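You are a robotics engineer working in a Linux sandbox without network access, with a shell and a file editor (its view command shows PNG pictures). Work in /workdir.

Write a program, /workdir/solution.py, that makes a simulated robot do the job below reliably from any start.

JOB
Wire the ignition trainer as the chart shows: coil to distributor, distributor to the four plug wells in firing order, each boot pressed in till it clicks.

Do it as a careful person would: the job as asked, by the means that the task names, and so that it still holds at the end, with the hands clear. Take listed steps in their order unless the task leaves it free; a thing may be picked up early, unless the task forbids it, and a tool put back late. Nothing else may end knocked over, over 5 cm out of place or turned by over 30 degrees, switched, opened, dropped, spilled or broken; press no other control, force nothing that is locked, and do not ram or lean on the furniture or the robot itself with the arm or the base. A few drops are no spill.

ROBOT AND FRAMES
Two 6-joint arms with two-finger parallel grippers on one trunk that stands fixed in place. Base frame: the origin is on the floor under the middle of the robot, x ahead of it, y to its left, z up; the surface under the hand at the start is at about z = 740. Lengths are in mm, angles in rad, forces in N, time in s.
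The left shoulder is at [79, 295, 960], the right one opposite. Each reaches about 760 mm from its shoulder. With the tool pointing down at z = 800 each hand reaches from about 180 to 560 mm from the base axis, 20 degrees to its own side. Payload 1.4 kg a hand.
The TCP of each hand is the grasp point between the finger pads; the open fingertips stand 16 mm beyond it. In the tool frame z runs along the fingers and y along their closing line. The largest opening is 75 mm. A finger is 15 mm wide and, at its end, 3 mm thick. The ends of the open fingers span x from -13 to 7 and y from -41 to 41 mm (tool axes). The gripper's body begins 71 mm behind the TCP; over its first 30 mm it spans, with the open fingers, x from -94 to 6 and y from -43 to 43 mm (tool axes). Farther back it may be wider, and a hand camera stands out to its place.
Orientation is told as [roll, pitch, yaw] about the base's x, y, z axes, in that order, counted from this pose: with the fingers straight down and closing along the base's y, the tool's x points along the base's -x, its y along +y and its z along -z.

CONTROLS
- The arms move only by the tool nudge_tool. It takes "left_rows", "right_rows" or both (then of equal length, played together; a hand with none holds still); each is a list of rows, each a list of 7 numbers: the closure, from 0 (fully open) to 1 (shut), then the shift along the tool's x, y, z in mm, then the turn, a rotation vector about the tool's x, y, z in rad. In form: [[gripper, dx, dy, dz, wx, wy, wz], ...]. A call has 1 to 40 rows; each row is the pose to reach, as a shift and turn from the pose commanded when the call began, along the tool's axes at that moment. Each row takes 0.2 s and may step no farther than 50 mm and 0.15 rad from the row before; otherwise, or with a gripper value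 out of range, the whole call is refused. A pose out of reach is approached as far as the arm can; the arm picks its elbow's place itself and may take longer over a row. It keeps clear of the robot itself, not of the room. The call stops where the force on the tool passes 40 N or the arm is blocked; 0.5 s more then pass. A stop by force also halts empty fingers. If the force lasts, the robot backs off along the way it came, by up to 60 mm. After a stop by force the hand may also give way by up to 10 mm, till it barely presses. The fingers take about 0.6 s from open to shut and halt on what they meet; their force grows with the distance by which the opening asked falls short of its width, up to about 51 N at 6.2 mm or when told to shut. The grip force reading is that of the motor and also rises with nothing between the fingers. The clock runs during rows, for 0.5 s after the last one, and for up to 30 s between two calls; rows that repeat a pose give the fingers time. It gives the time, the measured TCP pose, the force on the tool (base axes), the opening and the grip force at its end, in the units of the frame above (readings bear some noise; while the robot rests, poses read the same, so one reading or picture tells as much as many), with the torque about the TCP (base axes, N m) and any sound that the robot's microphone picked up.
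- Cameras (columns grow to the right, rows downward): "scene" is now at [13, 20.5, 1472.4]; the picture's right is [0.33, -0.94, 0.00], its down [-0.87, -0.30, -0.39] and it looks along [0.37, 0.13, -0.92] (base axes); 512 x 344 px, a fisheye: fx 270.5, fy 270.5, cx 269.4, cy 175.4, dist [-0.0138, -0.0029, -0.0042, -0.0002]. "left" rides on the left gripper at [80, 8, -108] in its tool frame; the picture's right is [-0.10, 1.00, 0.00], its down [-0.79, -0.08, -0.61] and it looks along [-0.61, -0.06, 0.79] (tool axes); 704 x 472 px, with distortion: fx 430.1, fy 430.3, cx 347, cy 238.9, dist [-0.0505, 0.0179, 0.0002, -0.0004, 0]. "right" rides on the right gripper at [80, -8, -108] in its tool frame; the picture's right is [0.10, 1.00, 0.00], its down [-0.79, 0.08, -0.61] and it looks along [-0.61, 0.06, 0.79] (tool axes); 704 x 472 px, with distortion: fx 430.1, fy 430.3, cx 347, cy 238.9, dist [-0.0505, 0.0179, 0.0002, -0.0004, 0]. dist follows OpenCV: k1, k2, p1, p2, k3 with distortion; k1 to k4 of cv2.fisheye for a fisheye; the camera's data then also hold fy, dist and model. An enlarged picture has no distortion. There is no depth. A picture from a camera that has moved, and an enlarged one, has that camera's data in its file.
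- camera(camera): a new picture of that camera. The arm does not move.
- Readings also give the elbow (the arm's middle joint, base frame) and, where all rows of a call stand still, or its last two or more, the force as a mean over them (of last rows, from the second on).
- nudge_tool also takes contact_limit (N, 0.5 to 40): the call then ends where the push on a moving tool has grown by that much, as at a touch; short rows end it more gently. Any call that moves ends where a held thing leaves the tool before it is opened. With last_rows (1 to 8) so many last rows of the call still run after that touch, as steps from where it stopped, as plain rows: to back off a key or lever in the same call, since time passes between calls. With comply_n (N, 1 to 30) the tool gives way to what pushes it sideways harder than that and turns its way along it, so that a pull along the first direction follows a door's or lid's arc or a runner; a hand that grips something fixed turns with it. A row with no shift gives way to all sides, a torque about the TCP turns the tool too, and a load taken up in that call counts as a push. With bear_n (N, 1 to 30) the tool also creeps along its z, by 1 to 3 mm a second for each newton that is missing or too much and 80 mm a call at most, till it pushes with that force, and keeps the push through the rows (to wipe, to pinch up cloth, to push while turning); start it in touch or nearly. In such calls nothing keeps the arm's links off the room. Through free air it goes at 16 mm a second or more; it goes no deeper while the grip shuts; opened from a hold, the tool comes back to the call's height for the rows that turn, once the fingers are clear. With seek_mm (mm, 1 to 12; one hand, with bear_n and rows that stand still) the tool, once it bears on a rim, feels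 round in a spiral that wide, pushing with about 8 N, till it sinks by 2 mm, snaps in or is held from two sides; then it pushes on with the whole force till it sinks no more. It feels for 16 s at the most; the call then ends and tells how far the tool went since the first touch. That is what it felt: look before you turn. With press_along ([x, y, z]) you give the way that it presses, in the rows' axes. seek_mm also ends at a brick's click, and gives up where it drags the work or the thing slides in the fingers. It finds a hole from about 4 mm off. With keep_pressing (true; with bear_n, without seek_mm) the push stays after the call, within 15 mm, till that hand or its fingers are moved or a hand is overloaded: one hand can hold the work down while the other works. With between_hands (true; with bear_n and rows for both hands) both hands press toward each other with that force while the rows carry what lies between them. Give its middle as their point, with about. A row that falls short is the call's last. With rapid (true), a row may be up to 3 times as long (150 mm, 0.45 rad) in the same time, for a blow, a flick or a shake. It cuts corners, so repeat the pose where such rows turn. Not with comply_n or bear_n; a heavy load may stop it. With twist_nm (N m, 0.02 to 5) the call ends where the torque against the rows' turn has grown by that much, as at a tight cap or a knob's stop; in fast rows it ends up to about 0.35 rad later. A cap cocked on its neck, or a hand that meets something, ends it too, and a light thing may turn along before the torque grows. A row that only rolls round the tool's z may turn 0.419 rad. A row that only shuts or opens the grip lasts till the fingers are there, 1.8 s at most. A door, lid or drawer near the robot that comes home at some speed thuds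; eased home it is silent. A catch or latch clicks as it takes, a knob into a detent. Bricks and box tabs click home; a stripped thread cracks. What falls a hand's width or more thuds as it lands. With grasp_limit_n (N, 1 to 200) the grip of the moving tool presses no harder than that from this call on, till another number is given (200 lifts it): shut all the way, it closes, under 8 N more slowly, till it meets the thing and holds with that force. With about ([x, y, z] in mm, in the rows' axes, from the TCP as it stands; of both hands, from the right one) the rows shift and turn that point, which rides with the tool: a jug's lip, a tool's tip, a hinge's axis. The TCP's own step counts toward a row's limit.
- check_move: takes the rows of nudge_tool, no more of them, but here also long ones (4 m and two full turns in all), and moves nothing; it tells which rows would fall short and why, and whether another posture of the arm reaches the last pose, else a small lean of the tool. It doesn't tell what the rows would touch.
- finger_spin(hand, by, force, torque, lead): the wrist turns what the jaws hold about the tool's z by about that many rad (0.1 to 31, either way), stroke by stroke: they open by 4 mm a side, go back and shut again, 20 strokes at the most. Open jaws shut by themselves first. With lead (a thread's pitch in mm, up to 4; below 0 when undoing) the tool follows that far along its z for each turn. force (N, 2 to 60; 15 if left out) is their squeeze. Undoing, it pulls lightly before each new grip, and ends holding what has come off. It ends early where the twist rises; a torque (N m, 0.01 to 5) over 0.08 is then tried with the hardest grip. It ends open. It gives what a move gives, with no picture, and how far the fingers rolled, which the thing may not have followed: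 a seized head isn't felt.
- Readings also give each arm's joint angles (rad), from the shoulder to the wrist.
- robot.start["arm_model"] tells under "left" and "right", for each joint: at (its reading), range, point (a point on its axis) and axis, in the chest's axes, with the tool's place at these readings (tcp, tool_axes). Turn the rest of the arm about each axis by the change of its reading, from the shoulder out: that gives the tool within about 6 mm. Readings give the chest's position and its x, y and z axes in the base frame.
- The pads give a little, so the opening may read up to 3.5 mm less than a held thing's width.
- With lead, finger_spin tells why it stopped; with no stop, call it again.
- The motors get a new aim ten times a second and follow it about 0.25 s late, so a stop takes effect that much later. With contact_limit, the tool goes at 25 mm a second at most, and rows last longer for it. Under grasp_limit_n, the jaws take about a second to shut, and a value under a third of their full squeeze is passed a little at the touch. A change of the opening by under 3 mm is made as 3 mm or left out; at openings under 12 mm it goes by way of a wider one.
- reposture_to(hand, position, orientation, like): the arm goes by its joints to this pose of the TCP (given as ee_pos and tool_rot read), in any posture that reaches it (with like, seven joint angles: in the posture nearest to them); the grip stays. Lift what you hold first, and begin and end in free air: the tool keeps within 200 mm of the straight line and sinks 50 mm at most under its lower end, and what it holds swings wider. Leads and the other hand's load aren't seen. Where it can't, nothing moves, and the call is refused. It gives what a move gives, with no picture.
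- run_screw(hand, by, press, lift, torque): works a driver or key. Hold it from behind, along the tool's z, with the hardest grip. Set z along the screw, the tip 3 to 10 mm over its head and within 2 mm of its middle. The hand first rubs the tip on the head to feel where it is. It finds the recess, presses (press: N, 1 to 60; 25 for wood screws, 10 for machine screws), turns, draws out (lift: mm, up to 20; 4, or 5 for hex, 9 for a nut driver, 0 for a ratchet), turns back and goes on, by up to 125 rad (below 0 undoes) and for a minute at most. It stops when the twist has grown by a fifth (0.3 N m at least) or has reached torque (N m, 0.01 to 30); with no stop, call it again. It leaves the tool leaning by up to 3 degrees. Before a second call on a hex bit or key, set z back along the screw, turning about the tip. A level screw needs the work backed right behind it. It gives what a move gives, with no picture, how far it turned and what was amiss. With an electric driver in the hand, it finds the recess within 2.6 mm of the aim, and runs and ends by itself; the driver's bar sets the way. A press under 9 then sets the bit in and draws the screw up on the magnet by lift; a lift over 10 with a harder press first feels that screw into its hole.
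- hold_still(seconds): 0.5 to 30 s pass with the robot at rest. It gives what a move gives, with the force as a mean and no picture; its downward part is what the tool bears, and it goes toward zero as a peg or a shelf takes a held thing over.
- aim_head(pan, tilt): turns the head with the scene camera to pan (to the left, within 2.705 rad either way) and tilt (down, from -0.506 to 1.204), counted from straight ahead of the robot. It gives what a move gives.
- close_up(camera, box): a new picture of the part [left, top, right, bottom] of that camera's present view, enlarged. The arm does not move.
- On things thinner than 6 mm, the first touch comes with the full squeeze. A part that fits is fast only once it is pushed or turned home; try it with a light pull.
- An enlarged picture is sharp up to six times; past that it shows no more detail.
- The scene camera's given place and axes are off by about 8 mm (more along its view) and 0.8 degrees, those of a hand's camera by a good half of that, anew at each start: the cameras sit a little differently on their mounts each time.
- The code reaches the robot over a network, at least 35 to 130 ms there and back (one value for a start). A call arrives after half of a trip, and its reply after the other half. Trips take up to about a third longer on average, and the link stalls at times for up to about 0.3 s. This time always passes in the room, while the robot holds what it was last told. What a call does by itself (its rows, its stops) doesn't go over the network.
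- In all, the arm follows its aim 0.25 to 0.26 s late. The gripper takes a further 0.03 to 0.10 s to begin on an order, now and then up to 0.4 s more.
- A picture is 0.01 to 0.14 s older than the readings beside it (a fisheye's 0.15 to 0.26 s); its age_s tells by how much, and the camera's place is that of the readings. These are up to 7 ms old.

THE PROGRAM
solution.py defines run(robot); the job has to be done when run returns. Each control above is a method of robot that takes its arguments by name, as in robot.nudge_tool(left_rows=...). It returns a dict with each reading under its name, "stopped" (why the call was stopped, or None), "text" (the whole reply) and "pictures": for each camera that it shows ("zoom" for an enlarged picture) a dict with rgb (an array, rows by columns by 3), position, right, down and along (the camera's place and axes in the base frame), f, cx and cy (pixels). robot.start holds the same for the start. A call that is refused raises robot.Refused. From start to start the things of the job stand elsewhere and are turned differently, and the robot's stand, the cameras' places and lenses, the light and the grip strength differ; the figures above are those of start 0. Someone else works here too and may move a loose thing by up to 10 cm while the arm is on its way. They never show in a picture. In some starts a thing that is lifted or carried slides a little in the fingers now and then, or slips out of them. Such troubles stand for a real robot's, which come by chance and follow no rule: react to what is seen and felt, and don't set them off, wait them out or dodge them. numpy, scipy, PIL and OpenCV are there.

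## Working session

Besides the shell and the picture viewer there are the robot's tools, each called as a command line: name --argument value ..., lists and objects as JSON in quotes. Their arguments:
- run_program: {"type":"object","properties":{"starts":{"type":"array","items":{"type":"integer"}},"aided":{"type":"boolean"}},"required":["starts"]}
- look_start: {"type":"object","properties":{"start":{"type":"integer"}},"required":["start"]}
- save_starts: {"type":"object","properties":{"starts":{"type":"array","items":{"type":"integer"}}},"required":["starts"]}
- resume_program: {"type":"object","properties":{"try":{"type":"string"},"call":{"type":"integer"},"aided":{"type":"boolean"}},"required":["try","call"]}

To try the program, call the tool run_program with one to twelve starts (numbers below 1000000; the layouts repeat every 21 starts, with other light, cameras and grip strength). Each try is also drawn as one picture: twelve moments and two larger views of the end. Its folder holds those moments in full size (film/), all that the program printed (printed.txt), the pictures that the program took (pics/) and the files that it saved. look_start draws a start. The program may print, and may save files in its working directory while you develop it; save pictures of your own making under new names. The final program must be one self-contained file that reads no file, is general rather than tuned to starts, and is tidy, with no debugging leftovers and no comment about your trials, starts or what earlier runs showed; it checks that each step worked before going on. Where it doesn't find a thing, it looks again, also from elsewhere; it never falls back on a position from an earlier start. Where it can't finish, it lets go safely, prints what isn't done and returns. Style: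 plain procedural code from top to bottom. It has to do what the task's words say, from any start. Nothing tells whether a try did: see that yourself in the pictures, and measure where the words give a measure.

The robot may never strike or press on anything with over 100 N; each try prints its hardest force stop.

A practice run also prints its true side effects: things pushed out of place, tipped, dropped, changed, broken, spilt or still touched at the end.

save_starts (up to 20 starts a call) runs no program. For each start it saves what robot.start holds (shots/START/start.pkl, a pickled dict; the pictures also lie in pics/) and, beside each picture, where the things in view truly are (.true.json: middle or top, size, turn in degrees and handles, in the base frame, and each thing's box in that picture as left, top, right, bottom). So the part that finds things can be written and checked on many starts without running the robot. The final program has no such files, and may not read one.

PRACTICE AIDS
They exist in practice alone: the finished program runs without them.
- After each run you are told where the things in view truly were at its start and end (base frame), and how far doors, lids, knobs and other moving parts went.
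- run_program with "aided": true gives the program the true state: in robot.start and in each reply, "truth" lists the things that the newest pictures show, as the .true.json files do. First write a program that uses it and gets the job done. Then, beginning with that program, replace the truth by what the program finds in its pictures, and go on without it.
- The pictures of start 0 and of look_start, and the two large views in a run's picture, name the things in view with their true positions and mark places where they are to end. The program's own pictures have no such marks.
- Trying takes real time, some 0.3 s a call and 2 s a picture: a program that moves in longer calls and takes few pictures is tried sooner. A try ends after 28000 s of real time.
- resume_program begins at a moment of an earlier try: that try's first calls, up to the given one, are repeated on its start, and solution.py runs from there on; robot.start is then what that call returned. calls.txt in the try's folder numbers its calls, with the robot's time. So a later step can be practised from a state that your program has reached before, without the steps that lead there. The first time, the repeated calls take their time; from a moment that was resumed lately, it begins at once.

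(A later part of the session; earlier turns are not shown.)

```bash
cd /workdir && for s in 4 12 17 19; do echo == $s; grep " F[23][0-9] \|TROUBLE\|pulled" runs/041_start$s/log.txt | sed 's/wind.*//' | cut -c1-100; done
```

```text
== 4
  86   centre F21 [ -0.62  -0.62 -13.04] tilt [0.2 0.1] 
 108   coil F21 [  1.61  -0.28 -13.19] tilt [0.3 0.1] 
 172   well 1 F21 [  2.93  -0.05 -20.9 ] tilt [-0.5 -0.3] 
 203   tower 1 F21 [  0.7   -0.48 -12.82] tilt [ 0.1 -0.1] 
 283   well 3 F21 [  1.    -0.13 -20.6 ] tilt [-0.  -0.2] 
 309   tower 3 F21 [ -0.55   0.99 -12.72] tilt [0.  0.1] 
 384   well 4 F21 [  2.63  -0.66 -21.38] tilt [ 0.1 -0.7] 
 412   tower 4 F21 [ -0.04  -0.38 -13.  ] tilt [0.1 0.3] 
 470   well 2 F21 [  1.65  -0.31 -21.05] tilt [-0.1 -0.1] 
 525   tower 2 F21 [ -0.54  -2.36 -13.73] tilt [-0.2 -0.1] 
== 12
  98   centre F21 [  0.14   1.96 -12.97] tilt [ 0.1 -0.1] 
 121   coil F21 [  0.85   0.86 -13.2 ] tilt [-0.1  0.3] 
 199   well 1 F21 [  2.66  -0.66 -20.23] tilt [0.1 0.1] 
 224   tower 1 F21 [  0.04   0.99 -12.88] tilt [-0.   0.1] 
 292   well 3 F21 [  3.2    0.33 -13.78] tilt [0.5 0.1] 
 293   well 3 F27 [  3.55   1.44 -14.47] tilt [0.5 0.3] 
 296   well 3 F33 [  3.47   1.15 -14.72] tilt [ 1.5 -0.3] 
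 297 pulled 4 [  2.23   0.8  -12.38] 
 298 pulled 10 [ 5.37  3.36 19.58] 
 315   well 3 F21 [  1.2    0.03 -19.97] tilt [-0.4  0.2] 
 343   tower 3 F21 [ -1.84   0.45 -12.66] tilt [-0.4 -0. ] 
 409   well 4 F21 [  6.04   0.48 -13.39] tilt [ 1.1 -0.2] 
 410   well 4 F27 [  6.45   1.69 -13.97] tilt [0.7 0.2] 
 413   well 4 F33 [  6.58   2.75 -13.56] tilt [1.3 0.2] 
 414 pulled 4 [  4.24   3.38 -10.59] 
 415 pulled 10 [ 7.48  0.25 18.89] 
 431   well 4 F21 [  5.43   0.21 -13.08] tilt [ 1.2 -0.1] 
 432   well 4 F27 [  6.46   1.75 -13.6 ] tilt [0.6 0.3] 
 435   well 4 F33 [  6.38   3.02 -13.37] tilt [1.3 0.1] 
 436 pulled 4 [  3.85   2.97 -10.05] 
 437 pulled 10 [ 8.    1.31 19.77] 
 447   well 4 F21 [  5.46  -0.35 -13.61] tilt [ 1.1 -0.4] 
 448   well 4 F27 [  5.5   -0.43 -14.27] tilt [0.5 0.1] 
 451   well 4 F33 [  6.08   1.75 -13.95] tilt [ 1.4 -0.3] 
 452 pulled 4 [ 5.35  1.11 11.2 ] 
 466   well 4 F21 [  4.91   0.33 -13.67] tilt [ 0.7 -0. ] 
 467   well 4 F27 [  5.11   0.84 -14.7 ] tilt [0.5 0.1] 
 470   well 4 F33 [  4.89   1.66 -14.91] tilt [ 1.2 -0.2] 
 471 pulled 4 [  3.36   2.5  -11.8 ] 
 472 pulled 10 [ 9.11  1.28 18.84] 
 488   well 4 F21 [  5.2    0.61 -14.8 ] tilt [ 1.2 -0.3] 
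 489   well 4 F27 [  5.48   1.22 -15.27] tilt [0.5 0.1] 
 492   well 4 F33 [  5.87   2.99 -15.43] tilt [ 1.4 -0.3] 
 493 pulled 4 [ 2.48  3.19 14.85] 
 519   well 4 F21 [  5.38   0.93 -13.98] tilt [ 0.7 -0.1] 
 520   well 4 F27 [  4.95   0.97 -14.87] tilt [0.4 0.3] 
 523   well 4 F33 [  5.69   2.6  -15.14] tilt [ 1.3 -0.1] 
 524 pulled 4 [ 4.69  1.44 16.25] 
 525 TROUBLE a boot does not go into well 4 [k141]
 551   well 4 F21 [  4.62   0.19 -13.5 ] tilt [0.8 0. ] 
 552   well 4 F27 [  5.75   2.48 -15.17] tilt [0.8 0.1] 
 555   well 4 F33 [  5.65   2.43 -15.58] tilt [ 1.4 -0.4] 
 556 pulled 4 [  3.16   2.42 -12.39] 
 557 pulled 10 [ 8.02  2.97 19.42] 
 573   well 4 F21 [  3.4    0.49 -17.56] tilt [ 0.2 -0.1] 
 574   well 4 F27 [  3.56   0.74 -18.83] tilt [ 0.2 -0. ] 
 577   well 4 F33 [  3.13   0.42 -20.01] tilt [ 0.6 -0.5] 
 578 pulled 4 [3.04 2.22 9.06] 
 592   well 4 F21 [  2.05  -1.01 -21.06] tilt [-0.1 -0.2] 
 623   tower 4 F21 [ -0.43   0.93 -12.61] tilt [-0.3  0.4] 
 703   well 2 F21 [  3.53  -0.19 -19.78] tilt [ 0.6 -0. ] 
 950   tower 2 F21 [  0.28  -0.24 -12.59] tilt [ 0.5 -1. ] 
== 17
  77   centre F21 [ -0.05  -1.04 -12.94] tilt [-0.3  0.2] 
 110   coil F21 [ -0.58   1.28 -13.27] tilt [-0.3  0.4] 
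 177   well 1 F21 [  2.65   0.17 -20.79] tilt [ 0.1 -0.1] 
 212   tower 1 F21 [  0.55   0.59 -12.74] tilt [-0.1  0.3] 
 294   well 3 F21 [  2.49  -0.4  -19.34] tilt [0.  0.1] 
 322   tower 3 F21 [ -1.23  -0.36 -12.23] tilt [0.1 0.4] 
 393   well 4 F21 [  3.49  -0.7  -20.5 ] tilt [-0. -0.] 
 426   tower 4 F21 [  0.04  -0.33 -12.82] tilt [-0.4  0.3] 
 482   well 2 F21 [  4.11   1.57 -20.05] tilt [0.2 0. ] 
 555   tower 2 F21 [  1.02  -0.67 -12.52] tilt [0.1 0.2] 
== 19
  86   centre F21 [  0.14   1.08 -12.46] tilt [-0.2 -0.4] 
 110   coil F21 [  1.29   0.69 -13.5 ] tilt [0.3 0.1] 
 204   well 1 F21 [  3.16  -0.95 -15.57] tilt [ 0.  -0.9] 
 207   well 1 F27 [  3.95   1.73 -19.96] tilt [ 0.7 -0.6] 
 233   tower 1 F21 [  0.32   1.09 -13.14] tilt [ 0.1 -0.1] 
 306   well 3 F21 [  1.57  -0.12 -19.61] tilt [-0.5 -0.4] 
 307   well 3 F27 [  0.84  -0.57 -23.16] tilt [-1.1 -0.4] 
 334   tower 3 F21 [ -0.38  -1.14 -13.11] tilt [-0. -0.] 
 376 TROUBLE the right hand has missed a boot [k105]
 420   well 4 F21 [  4.32  -0.39 -13.8 ] tilt [ 0.7 -0.6] 
 421   well 4 F27 [  4.78   0.93 -14.54] tilt [ 0.3 -0.2] 
 424   well 4 F33 [  4.47   1.04 -14.59] tilt [ 1.4 -0.7] 
 425 pulled 4 [ 5.85  3.46 16.59] 
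 440   well 4 F21 [  3.64  -0.94 -14.04] tilt [ 0.7 -0.3] 
 441   well 4 F27 [  4.08   0.38 -14.97] tilt [0.1 0.1] 
 444   well 4 F33 [  4.25   1.24 -15.8 ] tilt [ 1.2 -0.2] 
 445 pulled 4 [ 5.9   2.09 16.74] 
 455   well 4 F21 [  3.68  -0.34 -14.38] tilt [ 0.9 -0.3] 
 456   well 4 F27 [  4.     0.86 -17.38] tilt [-0.1 -0.1] 
 459   well 4 F33 [  4.12   1.7  -19.32] tilt [ 0.6 -0.5] 
 560   tower 4 F21 [ -0.29   0.3  -13.23] tilt [-0.2  0. ] 
 616   well 2 F21 [  2.81   0.45 -19.44] tilt [-0.2 -0.4] 
 674   tower 2 F21 [  0.19  -0.5  -13.19] tilt [-0.1 -0. ] 
```

```bash
cd /workdir && ls && wc -l parts/*
```

```text
P.py
__pycache__
am.py
ba.py
ba2.pkl
ba2.py
ba3.py
build.sh
dev.py
devlog.py
ed.py
edge.py
flats.pkl
full.sh
g.pkl
kf.py
kv.py
lg.sh
lib.py
mont.py
o1.txt
o2.txt
parts
parts_032
parts_039
parts_040
parts_041
pics
res.sh
rr.sh
runs
s1.py
s10.py
s11.py
s12.py
s13.py
s14.py
s15.py
s16.py
s17.py
s18.py
s19.py
s2.py
s20.py
s21.py
s22.py
s23.py
s24.py
s25.py
s26.py
s27.py
s28.py
s29.py
s3.py
s30.py
s31.py
s32.py
s33.py
s34.py
s35.py
s36.py
s37.py
s4.py
s40.py
s41.py
s5.py
s6.py
s7.py
s8.pkl
s8.py
s9.py
sc.py
shots
sites.pkl
sites2.pkl
solution.py
start0
survey_tail.py
t1.py
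t10.py
t2.py
t3.py
t4.py
t5.py
t6.py
t7.py
t8.py
t9.py
tail.py
tr.py
v
views.pkl
  167 parts/10_base.py
  194 parts/20_cams.py
  106 parts/25_hand.py
  116 parts/30_trainer.py
  118 parts/35_boots.py
  281 parts/40_motion.py
   71 parts/50_setup.py
  145 parts/55_look.py
  285 parts/60_take.py
  223 parts/70_plug.py
  224 parts/80_job.py
 1930 total
```

```bash
cd /workdir && cat parts/10_base* parts/20_cams* parts/25_hand* parts/30_trainer*
```

```text
"""Wire the ignition trainer: coil to distributor, then the plug leads in firing order.

Lengths are in mm and angles in rad. "World" is the base frame as the scene camera sees the
trainer in it. Each arm's readings are tied to the world by an error model that every picture
of its hand camera refines.
"""
import itertools
from types import SimpleNamespace

import cv2
import numpy as np
from scipy import ndimage
from scipy.sparse import coo_matrix
from scipy.sparse.csgraph import dijkstra
from scipy.spatial import cKDTree

SIDE = {"left": 1, "right": -1}
OTHER = {"left": "right", "right": "left"}
X, Y, UP = np.eye(3)
TABLE = 740.0

# The trainer in its own frame: origin under the distributor's middle, x away from the robot.
SOCKETS = {
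    "coil": (0, 104, 842), "centre": (0, 0, 848),
    "tower 1": (-25, -25, 834), "tower 3": (-25, 25, 834),
    "tower 4": (25, 25, 834), "tower 2": (25, -25, 834),
    "well 1": (0, -126, 800), "well 2": (0, -214, 800),
    "well 3": (0, -302, 800), "well 4": (0, -390, 800),
}
PLATE = (-72.0, 72.0, -459.7, 153.7, 746.0)  # near, far, right, left, top

# Boots: length and radius of the nose, and whole length without the strain relief.
BOOTS = {"short": (13.0, 4.0, 43.0), "long": (20.0, 5.5, 64.0)}
BOOT_RADIUS = 9.0

# Leads in the order of the job: the cord's length and the sockets of its left and right end.
LEADS = {
    "coil lead": (240.0, "coil", "centre"),
    "lead 1": (280.0, "tower 1", "well 1"),
    "lead 3": (490.0, "tower 3", "well 3"),
    "lead 4": (590.0, "tower 4", "well 4"),
    "lead 2": (370.0, "tower 2", "well 2"),
}
# The last tower can only be got at from the right, so the left hand passes this lead's end on.
PASSED_ON = "lead 2"
PATIENCE = 4  # setbacks that are put up with for one lead
MOST_LAID = 4  # times that other leads are laid aside for one lead


# ---------------------------------------------------------------- geometry

def unit(v):
    v = np.asarray(v, float)
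    return v / np.maximum(np.linalg.norm(v, axis=-1, keepdims=True), 1e-9)


def size(v):
    return np.linalg.norm(v, axis=-1)


def turn(w):
    return cv2.Rodrigues(np.asarray(w, float))[0]


def turn_of(R):
    return cv2.Rodrigues(np.ascontiguousarray(R))[0].ravel()


def across(v, axis):
    """The unit part of v that is square to the unit vector axis."""
    return unit(v - axis * np.sum(v * axis, -1, keepdims=True))


def heading(angle):
    return np.stack([np.cos(angle), np.sin(angle), np.zeros_like(angle)], -1)


POINTING_DOWN = np.diag([-1.0, 1.0, -1.0])


def tool_axes(azimuth, tilt):
    """A tool that is swung up from straight down toward the azimuth, its camera underneath."""
    return turn(azimuth * UP) @ turn(-tilt * Y) @ POINTING_DOWN


# ---------------------------------------------------------------- kinematics

JOINT_LOW = np.array([-2.583, -1.535, 0.035, -1.535, 0.035, -2.059])
JOINT_HIGH = np.array([3.019, 2.059, 3.054, 1.535, 3.106, 2.059])
UPPER_ARM, FOREARM, WRIST_LINK = 264.0, 252.24, 74.0
WRIST_TO_TCP = np.array([44.0, 0.0, 166.3])


def about(axis, angle):
    """Rotations about a unit axis by one or many angles."""
    K, angle = np.cross(np.eye(3), axis), np.asarray(angle)[..., None, None]
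    return np.eye(3) + np.sin(angle) * K + (1 - np.cos(angle)) * (K @ K)


def chain(hand, q):
    """The tool's place and axes, and the joints' places and axes, for one or many postures."""
    s, q = SIDE[hand], np.moveaxis(q, -1, 0)
    R = about(UP, -s * q[0])
    p = (60, 300 * s, 960) + 20 * R[..., 0]
    points, axes = [p - 20 * R[..., 0]], [-s * R[..., 2]]
    for angle, link in ((q[1], (0, 0, UPPER_ARM)), (q[2] - np.pi / 2, (245, 0, 60)),
                        (q[3], (WRIST_LINK, 0, 0))):
        points.append(p)
        axes.append(R[..., 1])
        R = R @ about(Y, angle)
        p = p + R @ link
    axes.append(s * R[..., 2])
    R = R @ about(UP, s * (q[4] - np.pi / 2))
    axes.append(-s * R[..., 0])
    R = R @ about(X, -s * q[5]) @ about(Y, np.pi / 2)
    return p + R @ WRIST_TO_TCP, R, np.stack(points + [p, p], -2), np.stack(axes, -2)


def solve(hand, p, R, offsets=0.0):
    """Joint angles for one or many tool poses, and how far (rad) they stay from any limit."""
    s = SIDE[hand]
    x, y, z = R[..., 0], R[..., 1], R[..., 2]
    wrist = p - R @ WRIST_TO_TCP - (60, 300 * s, 960)
    azimuth = np.arctan2(wrist[..., 1], wrist[..., 0])
    out = np.stack([np.cos(azimuth), np.sin(azimuth), 0 * azimuth], -1)
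    slope = np.arctan2(z[..., 2], np.sum(z * out, -1))
    slope = np.where(slope > np.pi / 2, slope - 2 * np.pi, slope)
    swing = np.arcsin(np.clip(np.sum(z * np.cross(UP, out), -1), -1, 1))
    normal = np.cos(slope)[..., None] * UP - np.sin(slope)[..., None] * out
    roll = np.arctan2(np.sum(normal * y, -1), -np.sum(normal * x, -1))
    a = size(wrist[..., :2]) - 20 - WRIST_LINK * np.cos(slope)
    b = wrist[..., 2] - WRIST_LINK * np.sin(slope)
    span, spread = np.hypot(a, b), UPPER_ARM ** 2 - FOREARM ** 2
    upper = np.arctan2(b, a) + np.arccos(np.clip((span + spread / span) / (2 * UPPER_ARM), -1, 1))
    lower = np.arctan2(b, a) - np.arccos(np.clip((span - spread / span) / (2 * FOREARM), -1, 1))
    lower = lower - np.arctan2(60, 245)
    q = np.stack([-s * azimuth, np.pi / 2 - upper, upper - lower, lower - slope,
                  np.pi / 2 + s * swing, -s * roll], -1)
    room = np.minimum(q - offsets - JOINT_LOW, JOINT_HIGH - q + offsets).min(-1)
    return q, np.minimum(room, (UPPER_ARM + FOREARM - span) / 150)


def read_pose(reply, hand):
    roll, pitch, yaw = reply[hand + "_tool_rot"]
    R = turn(yaw * UP) @ turn(pitch * Y) @ turn(roll * X) @ POINTING_DOWN
    return np.array(reply[hand + "_ee_pos"], float), R


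# An arm's error model: offsets of the joints, their sag under the links' weight, a shift of the
# arm's foot, and a shift and turn of the camera on its mount.
ARM_SPREAD = np.r_[[0.03] * 6, 0.002, 0.002, 0.005, 0.005, [9.0] * 3, [4.5, 3.5, 5.5], [0.006] * 3]
LINK_WEIGHTS = np.array([0.0147, 0.0098, 0.0039, 0.0039, 0.0059])  # N m for each mm of lever


def misreading(hand, q, errors):
    """By how much the joints' true angles exceed their readings q."""
    p, R, points, axes = chain(hand, q)
    middles = np.vstack([(points[1:4] + points[2:5]) / 2, points[4], p + R @ (-44, 0, -100)])
    loads = [np.cross(UP, LINK_WEIGHTS[j - 1:] @ (middles[j - 1:] - points[j])) @ axes[j]
             for j in range(1, 5)]
    return errors[:6] + np.r_[0, errors[6:10] * loads, 0]


def true_tool(hand, q, errors):
    """Where the tool is in the world when the joints read q."""
    p, R = chain(hand, q + misreading(hand, q, errors))[:2]
    return p + errors[10:13], R

# ---------------------------------------------------------------- cameras and outlines

def camera_axes(cam):
    return np.array([cam["right"], cam["down"], cam["along"]], float)


def placed(cam, position, axes):
    return dict(cam, position=position, right=axes[0], down=axes[1], along=axes[2])


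def nudged_camera(cam, change):
    """The camera after a shift (the first three values) and a turn about its own place."""
    return placed(cam, cam["position"] + change[:3], camera_axes(cam) @ turn(change[3:6]).T)


def project(cam, points):
    local = (np.asarray(points, float) - cam["position"]) @ camera_axes(cam).T
    flat = local[..., :2] / np.maximum(local[..., 2:], 1.0)
    r2 = np.sum(flat ** 2, -1, keepdims=True)
    k = cam.get("dist")
    if cam.get("model") == "fisheye":
        angle = np.arctan(np.sqrt(r2 + 1e-12))
        flat = flat * angle * np.polyval([*k[::-1], 1], angle ** 2) / np.sqrt(r2 + 1e-12)
    elif k is not None:
        r2, skew = np.minimum(r2, 2.0), np.array([k[3], k[2]])
        radial = np.polyval([k[4], k[1], k[0], 1], r2)
        flat = flat * (radial + 2 * flat @ skew[:, None]) + r2 * skew
    return flat * (cam["f"], cam.get("fy", cam["f"])) + (cam["cx"], cam["cy"])


def ray(cam, pixels):
    pixels = np.asarray(pixels, float)
    K = np.array([[cam["f"], 0, cam["cx"]], [0, cam.get("fy", cam["f"]), cam["cy"]], [0, 0, 1]])
    undo = cv2.fisheye.undistortPoints if cam.get("model") == "fisheye" else cv2.undistortPoints
    flat = undo(pixels.reshape(-1, 1, 2), K, np.array(cam.get("dist", [0] * 4), float))
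    local = np.c_[flat.reshape(-1, 2), np.ones(len(flat))]
    return unit(local @ camera_axes(cam)).reshape(*pixels.shape[:-1], 3)


def at_height(cam, pixels, z):
    d = ray(cam, pixels)
    return cam["position"] + d * (z - cam["position"][2]) / d[..., 2:]


def in_view(cam, pixels, rim=4):
    height, width = cam["rgb"].shape[:2]
    return np.all((pixels > rim) & (pixels < (width - 1 - rim, height - 1 - rim)), -1)


def prepared(picture):
    smooth = cv2.GaussianBlur(picture["rgb"].astype(np.float32), (0, 0), 0.8)
    return dict(picture, smooth=smooth, tones=np.log(smooth + 20))


def sample(image, pixels):
    grid = pixels.astype(np.float32).reshape(len(pixels), -1, 2)
    values = cv2.remap(image, grid, None, cv2.INTER_LINEAR, borderMode=cv2.BORDER_REPLICATE)
    return values.reshape(*pixels.shape[:-1], *image.shape[2:])


# An outline is an array of samples: place, direction along the edge, outward direction, and the
# way in which the colour's logarithm changes outward (all zero: any change).
DARK = np.array([1, 1, 1]) / 3
RED = np.array([-1, 0.5, 0.5])
BRASS = np.array([-0.4, -0.6, 1])
ANY = np.zeros(3)


def outline(places, along, outward, tone):
    return np.stack(np.broadcast_arrays(places, along, outward, tone), 1)


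def arc(centre, radius, tone, angles, u=X, v=Y):
    c, s = np.cos(angles)[:, None], np.sin(angles)[:, None]
    return outline(centre + radius * (c * u + s * v), c * v - s * u, c * u + s * v, tone)


def line(a, b, outward, tone, count):
    a, b = np.array(a, float), np.array(b, float)
    return outline(a + (b - a) * (np.arange(count)[:, None] + 0.5) / count, unit(b - a), outward, tone)


def flanks(eye, a, b, radius, tone, count):
    """The two sides of a cylinder from a to b, as seen from the eye."""
    axis = unit(b - a)
    toward = across(eye - a, axis)
    lean = radius / max((eye - a) @ toward, 2 * radius)
    sides = [lean * toward + s * np.sqrt(1 - lean ** 2) * np.cross(axis, toward) for s in (1, -1)]
    return np.concatenate([line(a + radius * n, b + radius * n, n, tone, count) for n in sides])


def drawn(cam, edges):
    """An outline's pixels, its outward normals there, and which samples can be seen."""
    pixels, ahead, beside = project(cam, [edges[:, 0], edges[:, 0] + 0.2 * edges[:, 1],
                                          edges[:, 0] + 0.2 * edges[:, 2]])
    normals = unit((ahead - pixels)[:, ::-1] * (1, -1))
    normals *= np.where(np.sum(normals * (beside - pixels), -1) < 0, -1, 1)[:, None]
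    seen = in_view(cam, pixels) & ((edges[:, 0] - cam["position"]) @ cam["along"] > 20)
    if "hidden" in cam:
        seen &= sample(cam["hidden"], pixels[:, None])[:, 0] == 0
    return pixels, normals, seen


def contrast(cam, pixels, step, tone):
    change = sample(cam["tones"], pixels + step) - sample(cam["tones"], pixels - step)
    return np.where(tone.any(-1), np.sum(change * tone, -1), 0.6 * size(change))


def snap(cam, edges, reach):
    """For each sample the best edge within reach (px): its pixel, its normal and a weight."""
    pixels, normals, seen = drawn(cam, edges)
    n, rows = normals[:, None], np.arange(len(edges))
    steps = np.arange(-reach - 0.5, reach + 0.6, 0.5)
    found = contrast(cam, pixels[:, None] + steps[:, None] * n, n, edges[:, None, 3])
    inner = found[:, 1:-1]
    peaks = (inner >= found[:, 2:]) & (inner > found[:, :-2])
    merit = peaks * np.sqrt(np.clip(inner, 0, 0.6)) * np.exp(-0.5 * (steps[1:-1] / reach) ** 2)
    best = merit.argmax(1)
    pixels = pixels + steps[best + 1, None] * normals
    # The edge proper lies where the colour is half way between those of its two sides.
    for _ in range(2):
        colours = sample(cam["smooth"], pixels[:, None] + np.linspace(-2, 2, 9)[:, None] * n)
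        jump = colours[:, -1:] - colours[:, :1]
        share = np.sum((colours - colours[:, :1]) * jump, -1) / (np.sum(jump ** 2, -1) + 1e-6)
        offset = 2.25 - 0.5 * np.clip(share, 0, 1).sum(1)
        pixels = pixels + np.clip(offset, -0.7, 0.7)[:, None] * normals
    return pixels, normals, seen * peaks[rows, best] * np.clip((inner[rows, best] - 0.04) / 0.1, 0, 1)


def search(views_of, prior, cov, count=6000, seed=0):
    """The values, of the many that the prior allows, at which the outlines suit their pictures best.

    views_of(values) lists pairs of a camera and an outline. Gives the values and their merit."""
    root, dice, parts = np.linalg.cholesky(cov), np.random.default_rng(seed), []
    nudged = [views_of(prior + 0.05 * column) for column in root.T]
    for k, (cam, edges) in enumerate(views_of(prior)):
        pixels, normals, seen = drawn(cam, edges)
        seen = np.flatnonzero(seen)[::1 + seen.sum() // 160]
        slopes = np.array([(project(v[k][0], v[k][1][seen, 0]) - pixels[seen]) / 0.05 for v in nudged])
        if len(seen):
            parts.append((cam, pixels[seen, None], normals[seen, None], edges[seen, None, 3], slopes))
    if not parts:
        return prior, 0.0
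    slopes = np.concatenate([part[4] for part in parts], 1)
    motion = np.einsum("inc,jnc->ij", slopes, slopes) / slopes.shape[1]
    step = max(np.sqrt(np.trace(motion)) / 6, 2.0)
    draws = 1.2 * dice.standard_normal((count, len(prior)))
    while True:
        merit = np.concatenate([
            np.clip(contrast(cam, pixels + np.einsum("di,inc->ndc", draws, slope), step * normals, tone)
                    / 0.25, -1, 1) for cam, pixels, normals, tone, slope in parts]).mean(0)
        merit -= 0.006 * np.sum(draws ** 2, 1)
        best = draws[np.argsort(-merit)[:40]]
        if step < 1.6:
            return prior + root @ best[0], merit.max()
        spread = np.linalg.cholesky(np.linalg.inv(2 * np.eye(len(prior)) + 2 * motion / step ** 2))
        draws = (best[:, None] + dice.standard_normal((40, 30, len(prior))) @ spread.T)
        draws, step = np.vstack([best, *draws]), step / 1.5


def support(views, within=1.2):
    """The share of the visible samples that lie on a fitting edge of their picture."""
    hits = total = 0
    for cam, edges in views:
        pixels, _, seen = drawn(cam, edges)
        found, _, weight = snap(cam, edges, 2 * within)
        hits += np.sum(weight * (size(found - pixels) < within))
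        total += seen.sum()
    return hits / max(total, 12)


def adjust(views_of, prior, cov, start=None, reaches=(8, 5, 3, 2, 2), noise=0.6):
    """Fit values to pictures: the values, their covariance and the support that they find."""
    x = np.array(prior if start is None else start, float)
    belief, deltas = np.linalg.inv(cov), 0.01 * np.sqrt(np.diag(cov))

    def pixels_at(values):
        return np.concatenate([project(cam, edges[:, 0]) for cam, edges in views_of(values)])

    for reach in reaches:
        found, normals, weight = (np.concatenate(part) for part in
                                  zip(*[snap(cam, edges, reach) for cam, edges in views_of(x)]))
        pixels = pixels_at(x)
        miss = np.sum((found - pixels) * normals, -1)
        J = np.stack([np.sum((pixels_at(x + d) - pixels) * normals, -1) for d in np.diag(deltas)], 1)
        J, step = J / deltas, np.zeros(len(x))
        for scale in np.linspace(reach, max(noise, reach / 4), 6):
            w = weight / (1 + ((miss - J @ step) / scale) ** 2) ** 2 / max(noise, reach / 3) ** 2
            information = belief + J.T @ (w[:, None] * J)
            step = np.linalg.solve(information, J.T @ (w * miss) + belief @ (prior - x))
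        x = x + step
    return x, np.linalg.inv(information), support(views_of(x), 2 * noise)



# ---------------------------------------------------------------- the hand and its camera

# A finger, in tool axes and outward from its inner face: its ridge on the camera's side and the
# slanting edge of its inner face.
FINGER_RIDGE = np.array([(6.5, 3, 16), (6.5, 4, 8), (6.5, 5.6, 0), (6.5, 6.7, -8), (6.5, 12.7, -24),
                         (6.5, 19.5, -40)])
FINGER_SLANT = np.array([(-4.9, 0, 16), (-8.4, 0, 12), (-14.1, 0, 6), (-20.2, 0, -2), (-29.1, 0, -16),
                         (-41.2, 0, -34)])


def mount(hand, errors=np.zeros(19)):
    """The hand camera's place and axes in the tool's frame."""
    s = SIDE[hand]
    along = unit([-0.609, -0.06 * s, 0.791])
    right = across(np.array([-0.0975 * s, 0.995, 0]), along)
    axes = np.array([right, np.cross(along, right), along])
    return np.array([79.8, 7.8 * s, -108]) + errors[13:16], axes @ turn(errors[16:19]).T


def joints_at_picture(hand, picture):
    place, axes = mount(hand)
    R = camera_axes(picture).T @ axes
    return solve(hand, picture["position"] - R @ place, R)[0]


def hand_camera(hand, picture, errors):
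    """The picture with the place and axes that its camera truly had, by the error model."""
    p, R = true_tool(hand, picture["joints"], errors)
    place, axes = mount(hand, errors)
    return placed(picture, p + R @ place, axes @ R.T)


def finger_outline(opening):
    parts = []
    for s in (1, -1):
        ridge, slant = ((edge + (0, opening / 2, 0)) * (1, s, 1) for edge in (FINGER_RIDGE, FINGER_SLANT))
        parts += [line(a, b, s * Y, DARK, 4) for a, b in itertools.pairwise(ridge)]
        parts += [line(a, b, (UP - X) / 2 - s * Y, DARK, 4) for a, b in itertools.pairwise(slant)]
        parts.append(line(ridge[0] - 2.7 * s * Y, ridge[0] - 0.5 * s * Y, UP, DARK, 4))
    return np.concatenate(parts)


def blotted(cam, bodies, rim):
    """A mask of what convex bodies, given by their corners, hide from the camera."""
    mask = np.zeros(cam["rgb"].shape[:2], np.uint8)
    for corners in bodies:
        hull = cv2.convexHull(np.clip(project(cam, corners), -9000, 9000).astype(np.int32))
        cv2.fillConvexPoly(mask, hull, 1)
        cv2.polylines(mask, [hull], True, 1, rim)
    return mask


def finger_bodies(opening):
    """The fingers, slice by slice, in the tool's frame."""
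    ridge = np.vstack([FINGER_RIDGE, (6.5, 27, -64)])
    bodies = []
    for s, (a, b) in itertools.product((1, -1), itertools.pairwise(ridge)):
        corners = [corner for x, y, z in (a, b) for corner in
                   ((x, y, z), (x, 0, z), (np.interp(z, (-64, -2, 16), (-62, -20.2, -4.9)), 0, z))]
        bodies.append((np.array(corners) + (0, opening / 2, 0)) * (1, s, 1))
    return bodies + [np.array(list(itertools.product((7, -94), (-70, 70), (-56, -66))))]


def find_mount(hand, picture, opening, errors, cov):
    """Refine the camera's mount from the fingers in its picture; also tell how well they fit."""
    edges, picture = finger_outline(opening), dict(picture, hidden=0 * picture["hidden"])

    def views_of(values):
        return [(placed(picture, *mount(hand, np.r_[errors[:13], values])), edges)]

    start = search(views_of, errors[13:], cov[13:, 13:])[0]
    values, spread, fit = adjust(views_of, errors[13:], cov[13:, 13:], start, (5, 3, 2))
    errors, cov = np.r_[errors[:13], values], cov.copy()
    cov[13:, 13:] = spread + np.diag([0.3] * 3 + [0.002] * 3) ** 2
    return errors, cov, fit


PICTURE_NOISE = np.diag([0.8] * 3 + [0.004] * 3) ** 2  # of a camera's pose, beyond the error model


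def learn_from(hand, pictures, edges_for, errors, cov, tries=1):
    """Fit a hand's pictures from one place to outlines in the world, and let the error model follow.

    Gives the fitted camera, the new errors and their covariance, and the fit's support."""
    def change_from(cam, values):
        other = hand_camera(hand, pictures[0], values)
        return np.r_[other["position"] - cam["position"], turn_of(camera_axes(other).T @ camera_axes(cam))]

    def views_of(values):
        moved = nudged_camera(cam, values)
        return [(placed(picture, moved["position"], camera_axes(moved)), edges) for picture in pictures]

    cam = hand_camera(hand, pictures[0], errors)
    J = np.stack([change_from(cam, errors + d) for d in np.diag(0.01 * ARM_SPREAD)], 1) / (0.01 * ARM_SPREAD)
    S = J @ cov @ J.T + PICTURE_NOISE
    edges, fits = edges_for(cam["position"]), []
    for start in [search(views_of, np.zeros(6), S, seed=seed)[0] for seed in range(tries)]:
        edges = edges_for(cam["position"] + start[:3])
        fits.append(adjust(views_of, np.zeros(6), S, start, (6, 4, 2.5, 2), 0.8))
    change, spread, fit = max(fits, key=lambda fit: fit[2] - 0.005 * fit[0] @ np.linalg.solve(S, fit[0]))
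    gain = cov @ J.T @ np.linalg.inv(S)
    learnt = errors + gain @ change
    learnt += gain @ (J @ (learnt - errors) - change_from(cam, learnt))
    return nudged_camera(cam, change), learnt, cov - gain @ (S - spread) @ gain.T, fit


# ---------------------------------------------------------------- the trainer

# Solids are upright blocks with round corners: middle (x, y), half sizes, corner radius and top.
TRAINER_SOLIDS = np.array(
    [(0, -153, 72, 306, 0, 746), (0, -258, 34, 160, 10, 790), (0, 0, 0, 0, 48, 819), (0, 104, 0, 0, 26, 826)]
    + [(x, y, 0, 0, 16 if "well" in name else 10, z) for name, (x, y, z) in SOCKETS.items()], float)
RING = np.linspace(0, 2 * np.pi, 12, endpoint=False)


def gap_to(solids, points):
    beside = size(np.maximum(np.abs(points[..., None, :2] - solids[:, :2]) - solids[:, 2:4], 0)) - solids[:, 4]
    return np.maximum(beside, points[..., None, 2] - solids[:, 5]).min(-1)


def to_world(site, points):
    return np.asarray(points, float) @ site.axes.T + site.origin


def to_trainer(site, points):
    return (points - site.origin) @ site.axes


def with_boots(seated):
    """The trainer's solids with the boots that are in these sockets."""
    boots = [(x, y, 0, 0, BOOT_RADIUS, z + (50 if "well" in name else 36))
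             for name, (x, y, z) in SOCKETS.items() if name in seated]
    return np.vstack([TRAINER_SOLIDS, *boots])


def socket_outline(name, eye, empty, count):
    """A socket's edges as seen from the eye, in the trainer's frame, with count samples on a short edge."""
    bore, rim, wall = {"well": (5.9, 13.5, 15.6), "coil": (4.3, 8.1, 10.3)}.get(name[:4], (4.3, 7.3, 9.4))
    mouth = np.array(SOCKETS[name], float)
    sight, fan = unit(eye - mouth), np.linspace(0.5, 1.2, count)
    parts, rims = [flanks(eye, mouth - 2 * UP, mouth - 10 * UP, wall, ANY, count)], []
    angles = np.arctan2(sight[1], sight[0]) + np.r_[-fan, fan]
    if empty:
        rims.append(arc(mouth, rim, ANY, angles + np.pi * (sight[2] > 0)))
    if empty and sight[2] > 0.08:
        ring = np.linspace(0, 2 * np.pi, 3 * count, endpoint=False)
        parts.append(arc(mouth, bore, DARK if "well" in name else ANY, ring))
    if "well" not in name:
        rims.append(arc(mouth - 1.2 * UP, wall, ANY, angles[::2]))
        rims.append(arc(mouth, rim, ANY, angles[1::2]) if empty else arc(mouth, 8.9, -DARK, angles[1::2]))
    for edges in rims if sight[2] < 0.4 else ():
        edges[:, 2] = UP
        parts.append(edges)
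    return np.concatenate(parts)


def trainer_outline(site, eye, seated=(), target=None):
    """The trainer's edges that can be seen from the eye, in the world; those of a target socket more densely."""
    eye, parts = to_trainer(site, eye), []
    blocks = ((PLATE, TABLE, DARK, (50, 30, 14, 14)),  # the plate, its name tag and the cover's flange
              ((-69.2, -54.9, -353.1, -162.9, 746), 746, -DARK, (12, 12, 5, 5)),
              ((-50.2, 50.2, -434.9, -80.7, 753), 746, -DARK, (20, 0, 8, 8)))
    for (near, far, right, left, top), foot, tone, counts in blocks:
        sides = (((near, right), (near, left), -X), ((far, right), (far, left), X),
                 ((near, right), (far, right), -Y), ((near, left), (far, left), Y))
        for (a, b, outward), count in zip(sides, counts):
            z = foot if (eye[:2] - a) @ outward[:2] > 0 else top
            parts.append(line((*a, z), (*b, z), outward, tone, count))
    parts += [arc(np.array([-61, y, 749.3]), 5.3, -DARK, RING[::2]) for y in (143.2, -449.2)]
    parts += [socket_outline(name, eye, name not in seated, 10 if name == target else 4) for name in SOCKETS]
    skirt = arc(790.1 * UP, 47.7, RED, np.arctan2(eye[1], eye[0]) + np.linspace(-1.2, 1.2, 14))
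    skirt[:, 2] = -UP
    edges = np.concatenate(parts + [skirt, flanks(eye, 792 * UP, 814 * UP, 47.7, RED, 6),
                                    flanks(eye, 104 * Y + 755 * UP, 104 * Y + 805 * UP, 26.7, DARK, 6)])
    sights = edges[:, :1] + unit(eye - edges[:, :1]) * np.r_[3:30:3, 30:240:7][:, None]
    edges = edges[(gap_to(with_boots(seated), sights) > -1.5).all(1)]
    edges[:, :3] = edges[:, :3] @ site.axes.T
    edges[:, 0] += site.origin
    return edges


def spot_trainer(cam):
    """The trainer's rough place and yaw: a dark plate with a red cap, on a light table."""
    tones = cam["tones"]
    light, red = tones.mean(2), np.clip(-tones @ RED, 0, 0.4).astype(np.float32)
    near, far, right, left, top = PLATE
    ys = np.linspace(right + 15, left - 15, 16)
    plate = ([(near + 7, y, top) for y in ys if not -330 < y < -180]
             + [(near + 25, y, top) for y in (60, 100, 140, -70)] + [(x, right + 8, top) for x in (-40, 0, 40)])
    around = ([(near - 10, y, TABLE) for y in ys] + [(-30, y, 790) for y in np.linspace(-100, -420, 8)]
              + [(x, y, TABLE) for x in (-50, -20) for y in (left + 12, right - 12)])
    cap = [(x, y, 822) for x in (-35, -10, 10, 35) for y in (-12, 12)] + [(0, y, 824) for y in (-38, 38, 86, 122)]
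    grid = np.stack(np.meshgrid(np.arange(330, 680, 5.0), np.arange(-150, 450, 5.0), [0]), -1).reshape(-1, 1, 3)
    found = []
    for yaw in np.linspace(-0.3, 0.3, 21):
        dark, bright, capped = (sample(image, project(cam, grid + points @ about(UP, yaw).T)).mean(1)
                                for image, points in ((light, plate), (light, around), (red, cap)))
        merit = bright - dark + 2 * capped
        found.append((merit.max(), *grid[merit.argmax(), 0, :2], yaw))
    return np.array(max(found)[1:])


def site_at(values):
    return SimpleNamespace(origin=np.r_[values[:2], 0], yaw=values[2], axes=about(UP, values[2]))


def fit_trainer(cams, rough, seated, known):
    """The trainer's place and yaw, unless they are known, with the scene camera's error and the support for them."""
    first, doubt = site_at(rough), np.array([12, 12, 0.025]) / (1000 if known else 1)
    edges = trainer_outline(first, cams[0]["position"], seated)

    def views_of(values):
        moved, shifted = site_at(values), edges.copy()
        shifted[:, 0] = to_world(moved, to_trainer(first, edges[:, 0]))
        return [(nudged_camera(cam, values[3:]), shifted) for cam in cams]

    prior = np.r_[rough, np.zeros(6)]
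    start = search(views_of, prior, np.diag([*doubt, 3, 3, 8, 0.005, 0.005, 0.005]) ** 2)[0]
    values, _, fit = adjust(views_of, prior, np.diag([*4 * doubt, 5, 5, 8, 0.008, 0.008, 0.008]) ** 2, start)
    return values, fit
```

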